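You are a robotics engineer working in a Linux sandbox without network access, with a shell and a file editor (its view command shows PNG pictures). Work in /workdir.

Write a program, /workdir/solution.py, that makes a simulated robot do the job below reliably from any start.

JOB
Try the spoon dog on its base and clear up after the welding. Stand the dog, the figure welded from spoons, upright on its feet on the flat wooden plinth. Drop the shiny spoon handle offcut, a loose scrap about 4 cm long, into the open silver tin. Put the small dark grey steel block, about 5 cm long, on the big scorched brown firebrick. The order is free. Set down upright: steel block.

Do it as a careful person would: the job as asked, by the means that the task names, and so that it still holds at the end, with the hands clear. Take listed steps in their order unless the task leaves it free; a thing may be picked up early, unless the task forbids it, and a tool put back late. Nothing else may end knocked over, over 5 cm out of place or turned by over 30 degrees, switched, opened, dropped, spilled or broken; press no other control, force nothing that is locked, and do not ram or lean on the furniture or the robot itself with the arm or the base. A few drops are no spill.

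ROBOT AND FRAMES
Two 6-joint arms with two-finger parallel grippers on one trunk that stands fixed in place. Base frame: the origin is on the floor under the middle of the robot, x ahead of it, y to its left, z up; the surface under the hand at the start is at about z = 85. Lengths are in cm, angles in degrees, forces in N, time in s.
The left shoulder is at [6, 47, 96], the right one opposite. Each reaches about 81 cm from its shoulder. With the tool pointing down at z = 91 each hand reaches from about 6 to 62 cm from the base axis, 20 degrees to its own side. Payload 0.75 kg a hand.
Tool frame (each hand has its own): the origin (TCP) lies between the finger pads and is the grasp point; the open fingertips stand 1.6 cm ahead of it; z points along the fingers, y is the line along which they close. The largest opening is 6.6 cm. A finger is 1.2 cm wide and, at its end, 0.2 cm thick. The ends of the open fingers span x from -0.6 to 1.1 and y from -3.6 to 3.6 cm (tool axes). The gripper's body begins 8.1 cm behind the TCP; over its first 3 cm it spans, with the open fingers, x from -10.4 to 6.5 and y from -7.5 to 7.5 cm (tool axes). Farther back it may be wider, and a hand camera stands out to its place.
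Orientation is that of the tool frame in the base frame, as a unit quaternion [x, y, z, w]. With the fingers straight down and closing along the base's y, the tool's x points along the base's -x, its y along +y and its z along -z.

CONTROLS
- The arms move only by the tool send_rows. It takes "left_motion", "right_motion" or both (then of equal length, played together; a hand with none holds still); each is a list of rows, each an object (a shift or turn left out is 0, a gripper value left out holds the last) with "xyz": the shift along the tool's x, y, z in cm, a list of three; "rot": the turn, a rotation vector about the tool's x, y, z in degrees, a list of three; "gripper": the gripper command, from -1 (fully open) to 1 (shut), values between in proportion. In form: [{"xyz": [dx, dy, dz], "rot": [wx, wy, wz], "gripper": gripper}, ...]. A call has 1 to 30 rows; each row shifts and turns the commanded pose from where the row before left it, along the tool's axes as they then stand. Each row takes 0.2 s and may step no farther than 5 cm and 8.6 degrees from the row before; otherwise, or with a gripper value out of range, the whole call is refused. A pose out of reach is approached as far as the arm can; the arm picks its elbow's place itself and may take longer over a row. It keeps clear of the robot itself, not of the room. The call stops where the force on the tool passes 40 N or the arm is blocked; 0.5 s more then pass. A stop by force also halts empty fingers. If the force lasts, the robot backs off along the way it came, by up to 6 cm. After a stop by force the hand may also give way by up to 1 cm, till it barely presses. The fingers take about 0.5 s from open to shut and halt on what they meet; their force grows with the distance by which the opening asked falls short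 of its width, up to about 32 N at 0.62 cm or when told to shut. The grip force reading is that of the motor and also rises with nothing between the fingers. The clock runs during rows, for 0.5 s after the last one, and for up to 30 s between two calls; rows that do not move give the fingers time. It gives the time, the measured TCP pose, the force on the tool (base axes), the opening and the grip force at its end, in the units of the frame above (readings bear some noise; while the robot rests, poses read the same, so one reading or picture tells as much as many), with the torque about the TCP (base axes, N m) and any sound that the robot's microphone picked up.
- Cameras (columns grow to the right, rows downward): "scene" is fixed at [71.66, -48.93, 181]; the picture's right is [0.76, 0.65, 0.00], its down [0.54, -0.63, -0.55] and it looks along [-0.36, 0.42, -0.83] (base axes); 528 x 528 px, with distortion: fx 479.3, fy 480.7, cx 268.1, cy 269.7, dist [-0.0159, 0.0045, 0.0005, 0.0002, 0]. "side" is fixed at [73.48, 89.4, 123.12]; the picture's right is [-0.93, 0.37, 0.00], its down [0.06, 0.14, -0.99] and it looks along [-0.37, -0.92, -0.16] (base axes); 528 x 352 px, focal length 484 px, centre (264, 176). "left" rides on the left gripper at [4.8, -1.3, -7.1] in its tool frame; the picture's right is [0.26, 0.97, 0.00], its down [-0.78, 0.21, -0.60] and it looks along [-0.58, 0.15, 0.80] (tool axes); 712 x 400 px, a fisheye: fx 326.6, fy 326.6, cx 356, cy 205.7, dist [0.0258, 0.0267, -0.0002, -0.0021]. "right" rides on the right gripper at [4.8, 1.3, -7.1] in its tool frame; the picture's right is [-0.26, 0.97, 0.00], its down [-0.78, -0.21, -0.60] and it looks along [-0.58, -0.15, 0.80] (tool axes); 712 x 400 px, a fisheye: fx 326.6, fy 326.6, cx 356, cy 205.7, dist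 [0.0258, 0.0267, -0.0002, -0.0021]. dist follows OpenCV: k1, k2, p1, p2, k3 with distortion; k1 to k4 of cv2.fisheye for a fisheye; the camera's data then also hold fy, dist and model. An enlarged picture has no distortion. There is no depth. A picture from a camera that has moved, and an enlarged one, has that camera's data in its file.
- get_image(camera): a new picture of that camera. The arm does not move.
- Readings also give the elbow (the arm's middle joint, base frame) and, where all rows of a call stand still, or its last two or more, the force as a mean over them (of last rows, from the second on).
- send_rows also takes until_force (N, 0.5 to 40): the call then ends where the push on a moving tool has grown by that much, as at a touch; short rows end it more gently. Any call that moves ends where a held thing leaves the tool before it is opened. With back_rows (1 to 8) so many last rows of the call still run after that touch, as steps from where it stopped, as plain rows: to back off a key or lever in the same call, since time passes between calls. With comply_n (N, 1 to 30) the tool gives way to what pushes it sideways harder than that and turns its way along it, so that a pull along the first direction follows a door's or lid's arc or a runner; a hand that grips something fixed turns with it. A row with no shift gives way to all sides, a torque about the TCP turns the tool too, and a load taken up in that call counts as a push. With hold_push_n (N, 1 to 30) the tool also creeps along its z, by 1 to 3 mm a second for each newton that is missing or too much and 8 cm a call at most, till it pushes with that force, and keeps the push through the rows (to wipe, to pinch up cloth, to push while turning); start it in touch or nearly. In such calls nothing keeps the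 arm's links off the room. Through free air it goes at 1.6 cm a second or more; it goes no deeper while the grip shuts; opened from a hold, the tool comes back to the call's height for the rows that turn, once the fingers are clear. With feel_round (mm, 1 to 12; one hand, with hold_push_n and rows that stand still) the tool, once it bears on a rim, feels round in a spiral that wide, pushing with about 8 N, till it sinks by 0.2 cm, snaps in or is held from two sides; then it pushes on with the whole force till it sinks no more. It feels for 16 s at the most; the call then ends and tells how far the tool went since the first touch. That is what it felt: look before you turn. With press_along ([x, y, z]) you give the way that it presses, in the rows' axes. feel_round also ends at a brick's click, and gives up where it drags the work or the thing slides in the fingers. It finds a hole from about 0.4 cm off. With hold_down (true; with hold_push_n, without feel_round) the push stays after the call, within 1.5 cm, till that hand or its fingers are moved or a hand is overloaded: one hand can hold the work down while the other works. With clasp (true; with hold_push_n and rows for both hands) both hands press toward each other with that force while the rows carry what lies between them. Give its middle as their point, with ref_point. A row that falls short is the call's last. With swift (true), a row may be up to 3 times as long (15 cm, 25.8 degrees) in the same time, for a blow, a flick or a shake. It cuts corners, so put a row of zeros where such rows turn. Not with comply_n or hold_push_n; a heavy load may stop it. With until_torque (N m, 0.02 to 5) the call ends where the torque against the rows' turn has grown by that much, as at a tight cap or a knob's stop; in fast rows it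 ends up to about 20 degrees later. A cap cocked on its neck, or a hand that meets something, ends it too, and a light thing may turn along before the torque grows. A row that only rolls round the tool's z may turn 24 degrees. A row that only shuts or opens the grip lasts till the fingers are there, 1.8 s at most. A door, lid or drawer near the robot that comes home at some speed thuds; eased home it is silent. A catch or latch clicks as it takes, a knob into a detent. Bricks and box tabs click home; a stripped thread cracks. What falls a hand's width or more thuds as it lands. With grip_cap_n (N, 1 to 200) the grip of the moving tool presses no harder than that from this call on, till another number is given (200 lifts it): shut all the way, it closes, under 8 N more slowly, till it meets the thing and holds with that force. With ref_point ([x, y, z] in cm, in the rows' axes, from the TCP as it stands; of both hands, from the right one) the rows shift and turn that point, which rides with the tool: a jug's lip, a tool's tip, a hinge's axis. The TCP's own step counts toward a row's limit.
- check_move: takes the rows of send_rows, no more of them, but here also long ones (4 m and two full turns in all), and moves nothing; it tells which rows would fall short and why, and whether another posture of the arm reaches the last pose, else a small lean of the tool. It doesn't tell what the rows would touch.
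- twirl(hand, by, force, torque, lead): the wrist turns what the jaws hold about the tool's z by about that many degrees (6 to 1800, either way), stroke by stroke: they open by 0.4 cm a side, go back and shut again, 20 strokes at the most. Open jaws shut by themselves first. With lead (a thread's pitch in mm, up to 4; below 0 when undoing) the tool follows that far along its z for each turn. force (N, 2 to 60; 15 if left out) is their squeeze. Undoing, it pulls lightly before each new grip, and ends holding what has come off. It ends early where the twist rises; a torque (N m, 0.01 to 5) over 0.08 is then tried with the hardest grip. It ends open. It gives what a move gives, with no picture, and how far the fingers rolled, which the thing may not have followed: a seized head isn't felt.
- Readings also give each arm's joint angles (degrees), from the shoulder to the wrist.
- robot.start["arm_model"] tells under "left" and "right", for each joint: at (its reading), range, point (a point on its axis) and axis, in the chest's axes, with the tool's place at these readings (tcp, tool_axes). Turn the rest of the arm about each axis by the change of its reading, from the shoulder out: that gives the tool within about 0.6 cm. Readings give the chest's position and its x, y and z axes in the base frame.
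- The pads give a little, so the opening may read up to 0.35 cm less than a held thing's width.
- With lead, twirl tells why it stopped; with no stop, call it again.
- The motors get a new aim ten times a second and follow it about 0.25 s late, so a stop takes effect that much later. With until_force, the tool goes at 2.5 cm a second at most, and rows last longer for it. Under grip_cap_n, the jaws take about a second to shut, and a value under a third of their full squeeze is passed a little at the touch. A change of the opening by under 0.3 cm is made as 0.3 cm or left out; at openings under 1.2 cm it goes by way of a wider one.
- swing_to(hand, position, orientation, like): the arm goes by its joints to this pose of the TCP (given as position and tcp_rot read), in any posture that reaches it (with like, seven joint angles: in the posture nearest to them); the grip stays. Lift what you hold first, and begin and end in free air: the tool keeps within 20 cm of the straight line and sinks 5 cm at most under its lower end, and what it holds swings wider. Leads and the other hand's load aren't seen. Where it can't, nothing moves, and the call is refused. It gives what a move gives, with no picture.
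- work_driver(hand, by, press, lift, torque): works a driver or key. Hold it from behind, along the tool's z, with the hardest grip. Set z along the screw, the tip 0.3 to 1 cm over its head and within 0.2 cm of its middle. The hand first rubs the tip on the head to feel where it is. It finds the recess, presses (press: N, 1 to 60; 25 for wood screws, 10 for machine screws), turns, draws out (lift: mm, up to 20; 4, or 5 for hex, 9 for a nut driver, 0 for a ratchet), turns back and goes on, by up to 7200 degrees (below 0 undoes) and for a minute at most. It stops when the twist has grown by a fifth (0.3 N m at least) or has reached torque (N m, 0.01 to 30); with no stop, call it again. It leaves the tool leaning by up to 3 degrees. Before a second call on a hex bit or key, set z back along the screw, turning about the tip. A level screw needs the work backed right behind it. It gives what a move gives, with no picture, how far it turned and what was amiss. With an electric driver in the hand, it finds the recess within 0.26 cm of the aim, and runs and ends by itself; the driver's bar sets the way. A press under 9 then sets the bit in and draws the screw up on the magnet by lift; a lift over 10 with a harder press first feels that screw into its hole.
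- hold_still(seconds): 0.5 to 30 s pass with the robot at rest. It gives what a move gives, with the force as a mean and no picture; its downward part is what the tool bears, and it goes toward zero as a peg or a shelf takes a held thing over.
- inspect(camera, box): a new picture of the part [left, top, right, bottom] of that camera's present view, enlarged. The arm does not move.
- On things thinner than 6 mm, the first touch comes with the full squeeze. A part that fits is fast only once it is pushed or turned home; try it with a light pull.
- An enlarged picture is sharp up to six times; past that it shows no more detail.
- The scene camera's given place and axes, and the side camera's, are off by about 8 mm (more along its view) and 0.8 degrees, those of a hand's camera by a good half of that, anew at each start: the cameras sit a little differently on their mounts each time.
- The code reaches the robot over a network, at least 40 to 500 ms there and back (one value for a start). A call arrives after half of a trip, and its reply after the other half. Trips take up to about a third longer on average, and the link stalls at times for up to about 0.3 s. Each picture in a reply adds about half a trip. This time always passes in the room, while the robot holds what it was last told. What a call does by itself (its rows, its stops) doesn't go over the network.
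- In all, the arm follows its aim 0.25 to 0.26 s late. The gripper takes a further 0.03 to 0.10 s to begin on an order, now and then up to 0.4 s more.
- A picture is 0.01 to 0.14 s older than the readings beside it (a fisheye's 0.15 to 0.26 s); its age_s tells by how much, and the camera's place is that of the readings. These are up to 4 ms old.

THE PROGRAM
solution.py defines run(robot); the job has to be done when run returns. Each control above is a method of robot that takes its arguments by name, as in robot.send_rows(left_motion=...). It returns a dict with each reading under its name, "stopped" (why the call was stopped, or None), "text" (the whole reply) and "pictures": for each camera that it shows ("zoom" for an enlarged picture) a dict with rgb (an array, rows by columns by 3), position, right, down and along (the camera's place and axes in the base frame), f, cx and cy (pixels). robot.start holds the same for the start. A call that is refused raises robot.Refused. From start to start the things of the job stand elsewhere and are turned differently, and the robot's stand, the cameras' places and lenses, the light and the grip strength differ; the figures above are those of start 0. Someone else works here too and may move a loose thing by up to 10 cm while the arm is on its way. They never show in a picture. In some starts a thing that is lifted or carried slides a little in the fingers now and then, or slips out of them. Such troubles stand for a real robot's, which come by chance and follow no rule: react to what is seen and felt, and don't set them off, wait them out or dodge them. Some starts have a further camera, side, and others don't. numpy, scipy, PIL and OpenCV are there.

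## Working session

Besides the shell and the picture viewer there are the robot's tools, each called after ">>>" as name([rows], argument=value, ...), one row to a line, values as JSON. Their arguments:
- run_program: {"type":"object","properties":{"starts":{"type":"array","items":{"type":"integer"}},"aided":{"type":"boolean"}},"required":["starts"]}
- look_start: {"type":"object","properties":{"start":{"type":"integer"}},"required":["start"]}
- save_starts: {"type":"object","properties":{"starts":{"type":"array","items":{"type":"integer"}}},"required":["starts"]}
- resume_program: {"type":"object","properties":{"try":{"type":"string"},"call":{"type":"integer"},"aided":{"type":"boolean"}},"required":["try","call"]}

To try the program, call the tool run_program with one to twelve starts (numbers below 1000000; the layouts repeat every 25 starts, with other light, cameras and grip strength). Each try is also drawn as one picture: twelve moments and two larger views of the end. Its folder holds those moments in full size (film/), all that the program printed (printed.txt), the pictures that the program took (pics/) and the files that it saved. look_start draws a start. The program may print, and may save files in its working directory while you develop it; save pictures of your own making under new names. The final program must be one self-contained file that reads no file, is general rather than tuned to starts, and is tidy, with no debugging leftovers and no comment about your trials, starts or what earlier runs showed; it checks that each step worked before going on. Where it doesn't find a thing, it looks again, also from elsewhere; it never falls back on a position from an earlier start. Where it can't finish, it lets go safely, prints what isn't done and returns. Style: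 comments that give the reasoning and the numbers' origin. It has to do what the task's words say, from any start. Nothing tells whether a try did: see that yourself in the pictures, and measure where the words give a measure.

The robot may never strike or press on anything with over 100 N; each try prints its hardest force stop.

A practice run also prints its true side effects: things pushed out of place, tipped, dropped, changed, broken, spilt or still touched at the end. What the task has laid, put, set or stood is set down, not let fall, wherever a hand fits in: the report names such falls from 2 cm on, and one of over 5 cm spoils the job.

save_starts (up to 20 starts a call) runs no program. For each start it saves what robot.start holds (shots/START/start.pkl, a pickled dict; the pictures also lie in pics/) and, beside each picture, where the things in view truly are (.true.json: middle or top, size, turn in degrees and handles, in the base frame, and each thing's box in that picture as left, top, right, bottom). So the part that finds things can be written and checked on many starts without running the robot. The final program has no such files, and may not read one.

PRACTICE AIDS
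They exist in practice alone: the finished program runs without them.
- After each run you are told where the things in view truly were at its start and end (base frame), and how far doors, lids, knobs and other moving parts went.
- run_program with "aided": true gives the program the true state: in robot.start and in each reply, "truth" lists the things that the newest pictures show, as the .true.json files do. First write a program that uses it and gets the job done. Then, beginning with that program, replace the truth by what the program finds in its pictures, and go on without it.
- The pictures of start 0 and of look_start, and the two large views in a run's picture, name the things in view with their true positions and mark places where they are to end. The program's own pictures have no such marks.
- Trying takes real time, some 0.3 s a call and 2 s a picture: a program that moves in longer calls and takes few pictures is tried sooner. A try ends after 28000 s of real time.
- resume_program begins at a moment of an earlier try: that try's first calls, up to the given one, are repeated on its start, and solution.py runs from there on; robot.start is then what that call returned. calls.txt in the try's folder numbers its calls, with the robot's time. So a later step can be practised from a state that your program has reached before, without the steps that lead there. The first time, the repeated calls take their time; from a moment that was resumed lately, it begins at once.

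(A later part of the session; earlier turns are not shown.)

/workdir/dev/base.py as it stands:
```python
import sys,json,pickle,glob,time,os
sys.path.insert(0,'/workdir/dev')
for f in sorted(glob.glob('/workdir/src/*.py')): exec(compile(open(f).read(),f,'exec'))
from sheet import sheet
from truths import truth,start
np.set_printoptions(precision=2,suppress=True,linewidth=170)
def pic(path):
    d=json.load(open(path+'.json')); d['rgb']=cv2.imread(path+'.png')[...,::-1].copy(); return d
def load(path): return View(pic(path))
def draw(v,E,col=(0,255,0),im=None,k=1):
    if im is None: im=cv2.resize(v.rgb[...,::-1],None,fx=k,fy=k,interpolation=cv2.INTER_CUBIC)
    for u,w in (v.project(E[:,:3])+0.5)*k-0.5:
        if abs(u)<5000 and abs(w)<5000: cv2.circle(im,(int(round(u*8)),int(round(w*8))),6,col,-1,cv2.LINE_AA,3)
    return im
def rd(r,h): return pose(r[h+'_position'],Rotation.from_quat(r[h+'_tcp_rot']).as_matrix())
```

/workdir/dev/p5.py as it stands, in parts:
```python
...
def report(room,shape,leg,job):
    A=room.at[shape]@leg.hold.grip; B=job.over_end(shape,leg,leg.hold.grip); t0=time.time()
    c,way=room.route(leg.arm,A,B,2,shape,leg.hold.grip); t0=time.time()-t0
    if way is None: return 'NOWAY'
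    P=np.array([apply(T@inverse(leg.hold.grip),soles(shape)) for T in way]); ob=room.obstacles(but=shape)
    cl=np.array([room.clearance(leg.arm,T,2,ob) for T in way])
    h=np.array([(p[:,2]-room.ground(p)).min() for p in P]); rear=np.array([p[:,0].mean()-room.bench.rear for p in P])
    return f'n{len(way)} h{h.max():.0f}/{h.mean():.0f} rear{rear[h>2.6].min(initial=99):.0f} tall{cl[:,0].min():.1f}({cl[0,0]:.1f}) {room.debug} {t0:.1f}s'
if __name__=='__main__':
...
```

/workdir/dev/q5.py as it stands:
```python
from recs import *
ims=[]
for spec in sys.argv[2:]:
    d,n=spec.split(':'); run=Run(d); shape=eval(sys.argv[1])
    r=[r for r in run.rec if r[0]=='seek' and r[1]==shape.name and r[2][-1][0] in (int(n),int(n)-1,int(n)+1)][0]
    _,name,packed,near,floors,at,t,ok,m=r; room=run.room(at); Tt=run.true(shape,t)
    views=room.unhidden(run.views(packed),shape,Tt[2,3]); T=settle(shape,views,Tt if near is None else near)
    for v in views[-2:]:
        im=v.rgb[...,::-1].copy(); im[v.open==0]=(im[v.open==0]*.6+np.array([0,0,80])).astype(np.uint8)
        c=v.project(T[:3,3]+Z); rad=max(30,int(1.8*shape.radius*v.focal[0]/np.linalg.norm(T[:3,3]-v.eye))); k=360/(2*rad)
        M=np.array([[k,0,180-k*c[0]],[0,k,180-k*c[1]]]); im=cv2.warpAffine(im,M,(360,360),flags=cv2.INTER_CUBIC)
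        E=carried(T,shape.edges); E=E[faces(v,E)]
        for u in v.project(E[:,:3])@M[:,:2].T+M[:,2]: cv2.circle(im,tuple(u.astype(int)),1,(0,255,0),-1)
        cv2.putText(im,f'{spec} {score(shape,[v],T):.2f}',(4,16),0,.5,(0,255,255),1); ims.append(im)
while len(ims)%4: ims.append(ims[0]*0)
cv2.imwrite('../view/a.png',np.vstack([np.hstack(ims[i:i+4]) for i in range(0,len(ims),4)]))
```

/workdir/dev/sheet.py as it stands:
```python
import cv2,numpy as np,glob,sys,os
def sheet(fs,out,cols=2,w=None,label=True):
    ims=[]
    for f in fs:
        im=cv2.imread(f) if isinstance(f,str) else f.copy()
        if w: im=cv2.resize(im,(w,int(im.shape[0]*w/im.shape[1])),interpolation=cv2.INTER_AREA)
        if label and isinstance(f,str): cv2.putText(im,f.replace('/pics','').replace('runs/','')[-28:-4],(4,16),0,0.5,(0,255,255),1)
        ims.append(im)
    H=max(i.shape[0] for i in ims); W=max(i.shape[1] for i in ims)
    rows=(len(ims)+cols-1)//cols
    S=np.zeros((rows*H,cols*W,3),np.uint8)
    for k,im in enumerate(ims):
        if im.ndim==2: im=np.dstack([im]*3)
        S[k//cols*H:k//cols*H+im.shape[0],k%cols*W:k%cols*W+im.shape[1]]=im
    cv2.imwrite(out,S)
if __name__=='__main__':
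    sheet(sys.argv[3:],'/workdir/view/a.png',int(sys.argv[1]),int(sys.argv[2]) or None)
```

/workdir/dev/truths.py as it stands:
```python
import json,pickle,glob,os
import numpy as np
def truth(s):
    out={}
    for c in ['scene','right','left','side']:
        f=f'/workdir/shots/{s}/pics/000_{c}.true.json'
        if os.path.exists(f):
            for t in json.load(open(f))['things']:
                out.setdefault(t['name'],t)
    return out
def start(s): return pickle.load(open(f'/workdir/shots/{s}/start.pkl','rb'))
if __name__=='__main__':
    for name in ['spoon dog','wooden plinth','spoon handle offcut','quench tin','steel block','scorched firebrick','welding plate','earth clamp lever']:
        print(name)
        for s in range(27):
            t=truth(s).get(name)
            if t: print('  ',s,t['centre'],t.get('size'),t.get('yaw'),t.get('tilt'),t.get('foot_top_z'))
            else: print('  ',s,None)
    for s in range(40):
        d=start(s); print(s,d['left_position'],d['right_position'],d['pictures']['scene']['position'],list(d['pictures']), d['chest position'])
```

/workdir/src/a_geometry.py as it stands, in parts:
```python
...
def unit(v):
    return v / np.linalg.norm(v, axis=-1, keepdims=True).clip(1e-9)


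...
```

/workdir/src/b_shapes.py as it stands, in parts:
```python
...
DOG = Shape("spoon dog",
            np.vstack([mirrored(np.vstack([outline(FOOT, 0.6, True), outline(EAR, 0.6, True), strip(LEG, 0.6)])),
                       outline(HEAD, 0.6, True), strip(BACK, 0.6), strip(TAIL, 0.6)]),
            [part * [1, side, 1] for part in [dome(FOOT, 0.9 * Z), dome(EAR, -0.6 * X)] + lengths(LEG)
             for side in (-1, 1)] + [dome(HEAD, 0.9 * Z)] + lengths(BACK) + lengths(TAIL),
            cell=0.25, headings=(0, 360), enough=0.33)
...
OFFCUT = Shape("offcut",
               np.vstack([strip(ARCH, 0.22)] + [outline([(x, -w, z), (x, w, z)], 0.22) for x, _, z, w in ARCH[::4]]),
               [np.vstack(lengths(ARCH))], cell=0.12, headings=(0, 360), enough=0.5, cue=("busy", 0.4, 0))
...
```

```bash
cd /workdir/dev && sed -i 's/ob=room.obstacles(but=shape)$/ob=(apply(room.at[TIN if shape is DOG else DOG],(TIN if shape is DOG else DOG).body),room.obstacles(but=shape)[1])/' p5.py && sed -i 's/tall{cl\[:,0\].min():.1f}({cl\[0,0\]:.1f}) {room.debug} {t0:.1f}s/dog{cl[:,0].min():.1f}({cl[0,0]:.1f}) low{cl[:,1].min():.1f} {c:.0f}/' p5.py && (S=DOG,BLOCK,OFFCUT python3 p5.py $(seq 0 24) > /tmp/o1.txt & python3 p5.py $(seq 0 24) > /tmp/o2.txt; wait); cut -c1-230 /tmp/o2.txt; echo; cut -c1-200 /tmp/o1.txt | sed 's/ n[0-9]* / /g'
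```

```text
0 ffcut r c11.1 8s n25 h22/12 rear8 dog3.6(8.0) low1.0 496 | block l c2.3 4s n11 h4/3 rear6 dog4.5(5.4) low1.8 68 | n dog r c1.3 0s n10 h4/2 rear15 dog8.0(8.0) low3.1 48
1 block l c3.4 3s n13 h4/3 rear9 dog3.2(3.2) low1.9 120 | n dog l c4.1 0s n12 h3/2 rear15 dog8.0(8.0) low3.3 56 | ffcut l c7.1 6s n22 h15/7 rear8 dog8.0(8.0) low1.0 279
2 block l c2.5 3s n11 h5/3 rear7 dog2.6(2.6) low1.9 91 | n dog l c2.4 0s n11 h4/2 rear13 dog8.0(8.0) low3.1 53 | ffcut l c6.5 6s n21 h15/6 rear8 dog8.0(8.0) low1.0 267
3 ffcut r c11.5 8s n28 h22/12 rear8 dog3.2(8.0) low1.0 489 | block l c3.5 2s n13 h5/3 rear9 dog3.3(3.3) low1.9 106 | n dog r c1.8 2s n12 h4/2 rear12 dog8.0(8.0) low3.1 58
4 block l c1.8 3s n11 h4/3 rear8 dog3.0(3.0) low2.2 72 | n dog l c2.9 0s n10 h4/2 rear15 dog8.0(8.0) low3.1 45 | ffcut l c7.2 6s n24 h15/7 rear8 dog8.0(8.0) low1.0 291
5 block l c2.4 3s n11 h4/3 rear6 dog2.9(2.9) low2.2 88 | n dog l c2.2 0s n9 h3/2 rear15 dog8.0(8.0) low3.1 43 | ffcut l c6.8 6s n22 h15/7 rear8 dog8.0(8.0) low1.0 271
6 block l c2.5 2s n12 h5/3 rear8 dog3.0(3.0) low1.9 104 | n dog l c4.9 1s n11 h3/2 rear14 dog8.0(8.0) low3.3 51 | ffcut l c6.6 10s n22 h15/7 rear8 dog8.0(8.0) low1.0 263
7 block l c3.4 3s n13 h4/3 rear9 dog2.5(2.5) low1.8 100 | n dog l c3.0 0s n10 h4/2 rear16 dog8.0(8.0) low3.1 42 | ffcut l c6.4 7s n20 h15/6 rear8 dog8.0(8.0) low1.0 251
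8 ffcut l RL c11.3 192s n11 h6/3 rear8 dog6.4(8.0) low1.0 80 | ffcut r c8.0 7s n23 h18/12 rear8 dog3.2(3.2) low3.0 479 | block l c1.8 4s n11 h4/3 rear6 dog3.0(3.7) low2.2 75 | n dog l c2.8 0s n9 h3/2 rear15 dog8.0(8.0) low3.1 45
9 block l c1.9 3s n10 h4/3 rear6 dog3.5(6.3) low2.2 79 | n dog l RL c2.6 9s n9 h4/2 rear15 dog8.0(8.0) low3.1 43 | n dog l c0.3 0s n5 h2/2 rear99 dog8.0(8.0) low3.7 20 | ffcut l c6.6 6s n22 h15/7 rear8 dog8.0(8.0) low1.0 273
10 block l c1.8 4s n11 h4/3 rear6 dog4.5(4.5) low2.2 73 | n dog l c4.1 0s n12 h4/2 rear14 dog8.0(8.0) low3.3 55 | ffcut l c7.6 7s n24 h15/7 rear8 dog8.0(8.0) low1.0 309
11 block l c2.5 2s n11 h4/3 rear8 dog2.7(2.7) low1.9 86 | n dog l c4.5 0s n10 h4/2 rear15 dog8.0(8.0) low3.3 46 | ffcut l c7.2 7s n24 h15/7 rear8 dog8.0(8.0) low1.0 305
12 ffcut r c11.0 8s n25 h22/12 rear8 dog3.5(8.0) low1.0 498 | block l c2.5 3s n11 h5/3 rear7 dog2.4(2.9) low1.8 88 | n dog r c1.4 1s n12 h4/2 rear14 dog8.0(8.0) low3.1 57
13 ffcut r c10.9 7s n23 h22/12 rear8 dog3.5(8.0) low1.0 471 | block r c5.1 1s n12 h4/3 rear5 dog2.2(3.1) low1.7 161 | n dog r c1.4 1s n12 h4/2 rear14 dog8.0(8.0) low3.1 58
14 block l c3.1 2s n13 h5/3 rear7 dog4.3(4.3) low1.9 94 | n dog l c5.0 0s n12 h4/2 rear12 dog8.0(8.0) low3.3 54 | ffcut l c7.0 5s n22 h15/7 rear8 dog8.0(8.0) low1.0 274
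15 block l c3.4 3s n13 h5/3 rear8 dog4.0(4.0) low1.9 80 | n dog l c1.6 0s n12 h4/2 rear14 dog8.0(8.0) low3.1 56 | ffcut l c6.5 11s n21 h15/6 rear8 dog8.0(8.0) low1.0 261
16 ffcut r c11.3 8s n28 h22/12 rear8 dog3.5(8.0) low1.0 517 | block r c4.2 3s n13 h5/3 rear6 dog4.2(5.6) low1.7 103 | n dog r c1.3 1s n10 h3/2 rear15 dog8.0(8.0) low3.1 45
17 ffcut r c10.2 5s n26 h22/12 rear8 dog4.3(8.0) low1.0 506 | block r c3.6 3s n10 h4/3 rear6 dog3.7(5.8) low1.7 86 | n dog r c1.2 0s n11 h4/2 rear15 dog8.0(8.0) low2.5 53
18 block l c2.3 3s n12 h5/3 rear8 dog3.3(4.3) low1.9 82 | n dog l c2.6 0s n11 h4/2 rear14 dog8.0(8.0) low3.1 50 | ffcut l c6.7 5s n22 h15/7 rear8 dog8.0(8.0) low1.0 278
19 ffcut r c11.2 8s n26 h22/12 rear8 dog3.8(8.0) low1.0 505 | block l c3.1 2s n13 h5/3 rear7 dog2.6(2.6) low1.7 100 | n dog r c1.6 0s n10 h3/2 rear14 dog8.0(8.0) low3.1 49
20 block l c1.6 4s n10 h4/3 rear7 dog4.7(4.9) low2.2 56 | n dog l c1.9 1s n12 h4/2 rear15 dog8.0(8.0) low3.1 58 | ffcut l c6.8 6s n23 h15/7 rear8 dog8.0(8.0) low1.0 271
21 ffcut r c11.3 8s n25 h22/12 rear8 dog3.6(8.0) low1.0 500 | block l c2.7 2s n12 h4/3 rear8 dog5.4(5.4) low1.7 69 | n dog r c1.9 1s n9 h3/2 rear15 dog8.0(8.0) low3.1 44
22 block l c1.9 4s n11 h4/3 rear7 dog3.5(6.2) low2.2 79 | n dog l c4.0 0s n11 h3/2 rear14 dog8.0(8.0) low3.3 50 | ffcut l c7.2 8s n24 h15/7 rear8 dog8.0(8.0) low1.0 299
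23 block l c1.8 4s n12 h5/3 rear7 dog3.5(3.5) low2.2 76 | n dog l c1.5 0s n11 h4/2 rear14 dog8.0(8.0) low3.1 54 | ffcut l c7.2 6s n22 h15/7 rear8 dog8.0(8.0) low1.0 276
24 block l c1.9 4s n11 h5/3 rear7 dog2.9(3.5) low2.2 80 | n dog l c2.2 0s n10 h3/2 rear15 dog8.0(8.0) low3.1 48 | ffcut l c7.0 6s n22 h15/7 rear8 dog8.0(8.0) low1.0 272

0 dog r c1.5 0s h4/2 rear15 dog8.0(8.0) low2.8 51 | block l c2.3 4s h4/3 rear6 dog8.0(8.0) low1.8 68 | ffcut r c10.6 8s h15/7 rear8 dog1.2(8.0) low1.0 324
1 dog l c4.4 0s h4/2 rear15 dog8.0(8.0) low2.5 58 | block l c1.9 4s h4/3 rear11 dog8.0(8.0) low2.2 81 | ffcut l c7.2 6s h15/7 rear8 dog8.0(8.0) low1.0 281
2 dog l c4.0 0s h4/2 rear13 dog8.0(8.0) low2.7 53 | block l c1.8 4s h5/3 rear7 dog8.0(8.0) low2.2 74 | ffcut l c6.5 6s h15/6 rear8 dog8.0(8.0) low1.0 267
3 dog r c1.8 2s h4/2 rear12 dog8.0(8.0) low2.6 59 | block l c3.3 3s h5/3 rear11 dog8.0(8.0) low1.9 81 | ffcut r c9.7 8s h15/6 rear8 dog2.6(8.0) low1.0 326
4 FAIL spoon dog | block l c1.8 3s h4/3 rear8 dog3.0(3.0) low2.2 72 | ffcut l c7.3 8s h15/7 rear8 dog3.3(8.0) low1.0 310
5 dog l c6.2 0s h4/2 rear15 dog8.0(8.0) low2.3 47 | block l c1.8 5s h4/3 rear9 dog8.0(8.0) low2.2 70 | ffcut l c6.8 6s h15/7 rear8 dog8.0(8.0) low1.0 271
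6 dog l c5.2 1s h4/2 rear14 dog8.0(8.0) low2.8 53 | block l c1.9 4s h6/3 rear9 dog7.6(7.6) low2.2 86 | ffcut l c6.6 11s h15/7 rear8 dog8.0(8.0) low1.0 263
7 dog l c3.0 0s h4/2 rear16 dog8.0(8.0) low3.1 42 | block l c1.9 5s h4/3 rear10 dog4.5(4.5) low2.2 87 | ffcut l c6.4 6s h15/6 rear8 dog8.0(8.0) low1.0 251
8 dog l c4.7 0s h3/2 rear16 dog8.0(8.0) low2.8 46 | block l c1.7 4s h4/3 rear6 dog8.0(8.0) low2.2 69 | ffcut l c13.0 11s h16/7 rear8 dog7.5(8.0) low1.0 263
9 dog l RL c2.6 9s h4/2 rear15 dog8.0(8.0) low3.1 43 | dog l c0.3 0s h2/2 rear99 dog8.0(8.0) low3.7 20 | block l c1.8 4s h4/3 rear6 dog8.0(8.0) low2.2 73 | ffcut l c6.6 6s h15/7 rear
10 dog l c4.3 0s h4/2 rear14 dog8.0(8.0) low3.3 55 | block l c1.8 4s h4/3 rear6 dog8.0(8.0) low2.2 73 | ffcut l c7.6 7s h15/7 rear8 dog8.0(8.0) low1.0 309
11 dog l c6.5 0s h4/2 rear15 dog8.0(8.0) low2.0 46 | block l c1.8 5s h4/3 rear11 dog8.0(8.0) low2.2 72 | ffcut l c7.2 8s h15/7 rear8 dog8.0(8.0) low1.0 305
12 dog r c1.5 1s h4/2 rear14 dog8.0(8.0) low2.8 60 | block l c2.3 4s h5/3 rear7 dog8.0(8.0) low1.8 69 | ffcut r c9.0 8s h15/7 rear8 dog2.8(8.0) low1.0 297
13 dog r c1.4 1s h4/2 rear14 dog8.0(8.0) low2.8 59 | block r c4.1 3s h5/3 rear11 dog7.3(8.0) low1.7 99 | ffcut r c9.2 4s h15/7 rear8 dog3.6(8.0) low1.0 293
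14 dog l c5.1 0s h4/2 rear12 dog8.0(8.0) low2.9 56 | block l c1.9 4s h4/3 rear11 dog8.0(8.0) low2.2 82 | ffcut l c7.0 6s h15/7 rear8 dog8.0(8.0) low1.0 274
15 dog l c1.9 0s h4/2 rear14 dog8.0(8.0) low2.7 56 | block l c1.9 3s h5/3 rear8 dog8.0(8.0) low2.2 79 | ffcut l c6.5 10s h15/6 rear8 dog8.0(8.0) low1.0 261
16 dog r c1.6 0s h3/2 rear15 dog8.0(8.0) low2.5 45 | block r c3.9 3s h4/3 rear9 dog5.0(8.0) low1.8 87 | ffcut r c10.8 8s h15/7 rear8 dog2.0(8.0) low1.0 357
17 dog r c1.2 0s h4/2 rear15 dog8.0(8.0) low2.8 53 | block r c3.5 3s h4/3 rear6 dog8.0(8.0) low1.7 80 | ffcut r c8.2 3s h15/7 rear8 dog2.7(8.0) low1.0 303
18 dog l c2.9 0s h4/2 rear14 dog8.0(8.0) low2.2 50 | block l c1.8 5s h4/3 rear10 dog8.0(8.0) low2.2 79 | ffcut l c6.7 6s h15/7 rear8 dog8.0(8.0) low1.0 277
19 dog r c2.1 1s h3/2 rear14 dog8.0(8.0) low2.8 51 | block l c2.7 3s h4/3 rear10 dog8.0(8.0) low1.7 73 | ffcut r c10.6 5s h16/8 rear8 dog1.6(7.3) low1.0 367
20 FAIL spoon dog | block l c1.6 4s h4/3 rear7 dog4.7(4.9) low2.2 56 | ffcut l c7.5 14s h15/6 rear8 dog2.8(8.0) low1.0 284
21 dog r c3.7 0s h3/2 rear15 dog8.0(8.0) low2.6 44 | block l c2.3 2s h4/3 rear8 dog8.0(8.0) low1.9 65 | FAIL offcut
22 dog l c4.0 0s h3/2 rear14 dog8.0(8.0) low3.3 50 | block l c1.8 3s h4/3 rear7 dog8.0(8.0) low2.2 75 | ffcut l c7.2 7s h15/7 rear8 dog8.0(8.0) low1.0 299
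23 dog l c1.7 0s h4/2 rear14 dog8.0(8.0) low3.1 54 | block l c1.7 4s h5/3 rear7 dog8.0(8.0) low2.2 66 | ffcut l c7.2 6s h15/7 rear8 dog8.0(8.0) low1.0 276
24 FAIL spoon dog | block l c1.9 4s h5/3 rear7 dog2.9(3.5) low2.2 80 | ffcut l c7.0 6s h15/7 rear8 dog3.7(8.0) low1.0 276
```

```bash
cd /workdir/dev && cat > r1.py <<'E'
from base import *
def rests(shape,com):
    P=np.vstack(shape.parts); H=ConvexHull(P); out=[]
    rng=np.random.default_rng(0); N=unit(rng.normal(size=(3000,3)))
    # roll downhill on the height of the centre of mass
    h=lambda n:((P-com)@n.T).max(0)
    for step in np.geomspace(.05,.001,500):
        C=unit(N+step*rng.normal(size=N.shape)); b=h(C)<h(N); N[b]=C[b]
    for n in N:
        for o in out:
            if o[0]@n>.995: o[1]+=1; break
        else: out.append([n,1])
    for n,c in sorted(out,key=lambda o:-o[1])[:8]: print(shape.name,'down',n,'share',c/30,'tilt',round(np.degrees(np.arccos(-n[2]))),'h',h(n[None]).round(1))
rests(DOG,np.array([-2.1,0,8.0])); rests(OFFCUT,np.array([-.1,0,.65]))
E
python3 r1.py; cd ..; grep -h -o "tilt [0-9]*$" runs/0{16,20,21,22,23}*/out.txt | sort | uniq -c | sort -k3 -n | awk '$3>20' | tr '\n' ';'; grep -h "fingers.*NONE.*85\.[0-9]" runs/02[56]*/out.txt | grep -o "tilt.*" | tr '\n' ' '
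```

```text
spoon dog down [-0.12 -0.97  0.2 ] share 31.066666666666666 tilt 102 h [3.8]
spoon dog down [-0.12  0.97  0.2 ] share 30.7 tilt 102 h [3.8]
spoon dog down [ 0.62 -0.   -0.78] share 12.033333333333333 tilt 39 h [6.4]
spoon dog down [-0.99 -0.   -0.13] share 5.966666666666667 tilt 83 h [8.7]
spoon dog down [ 0.09 -0.    1.  ] share 5.366666666666666 tilt 175 h [9.3]
spoon dog down [ 0.08 -0.99  0.06] share 2.4 tilt 94 h [4.4]
spoon dog down [-0.03  0.99  0.14] share 1.6 tilt 98 h [4.1]
spoon dog down [ 0.22  0.97 -0.03] share 1.3333333333333333 tilt 88 h [4.7]
offcut down [ 0.23 -0.    0.97] share 40.233333333333334 tilt 167 h [0.3]
offcut down [ 0.01  0.94 -0.33] share 16.933333333333334 tilt 71 h [0.5]
offcut down [ 0.   -0.93 -0.37] share 14.7 tilt 68 h [0.5]
offcut down [ 0.04 -0.   -1.  ] share 9.933333333333334 tilt 2 h [0.5]
offcut down [ 0.01 -0.98 -0.19] share 1.7333333333333334 tilt 79 h [0.5]
offcut down [ 0.03  0.36 -0.93] share 1.2333333333333334 tilt 21 h [0.6]
offcut down [ 0.02 -0.58 -0.81] share 1.2 tilt 36 h [0.6]
offcut down [ 0.12 -0.    0.99] share 1.1666666666666667 tilt 173 h [0.3]
      1 tilt 22;     14 tilt 29;      1 tilt 38;     24 tilt 45;      1 tilt 48;      1 tilt 58;      1 tilt 63;      1 tilt 71;      2 tilt 75;      7 tilt 78;      7 tilt 79;      2 tilt 86;      2 tilt 87;      2 tilt 88;      1 tilt 89;     32 tilt 90;      4 tilt 91;      1 tilt 92;     36 tilt 94;     91 tilt 102;      5 tilt 167;tilt 173 tilt 167 tilt 167 tilt 167 tilt 167 tilt 78 tilt 78 tilt 78 tilt 167 tilt 173 tilt 78 tilt 167 tilt 167 tilt 167 tilt 167 tilt 78 tilt 78 tilt 167 tilt 167 tilt 167 grep: runs/021*/out.txt: No such file or directory
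grep: runs/022*/out.txt: No such file or directory
```

```bash
cd /workdir/dev && python3 q5.py BLOCK 026_start119:53 026_start119:243 026_start112:44 026_start112:47 && cd .. && python3 dev/sheet.py 3 0 runs/026_start112/film/08_175s.png runs/026_start112/film/09_200s.png >/dev/null; cd dev; python3 q5.py BLOCK 026_start119:53 026_start119:243 026_start112:44 026_start112:47
```

```text
(no output)
```

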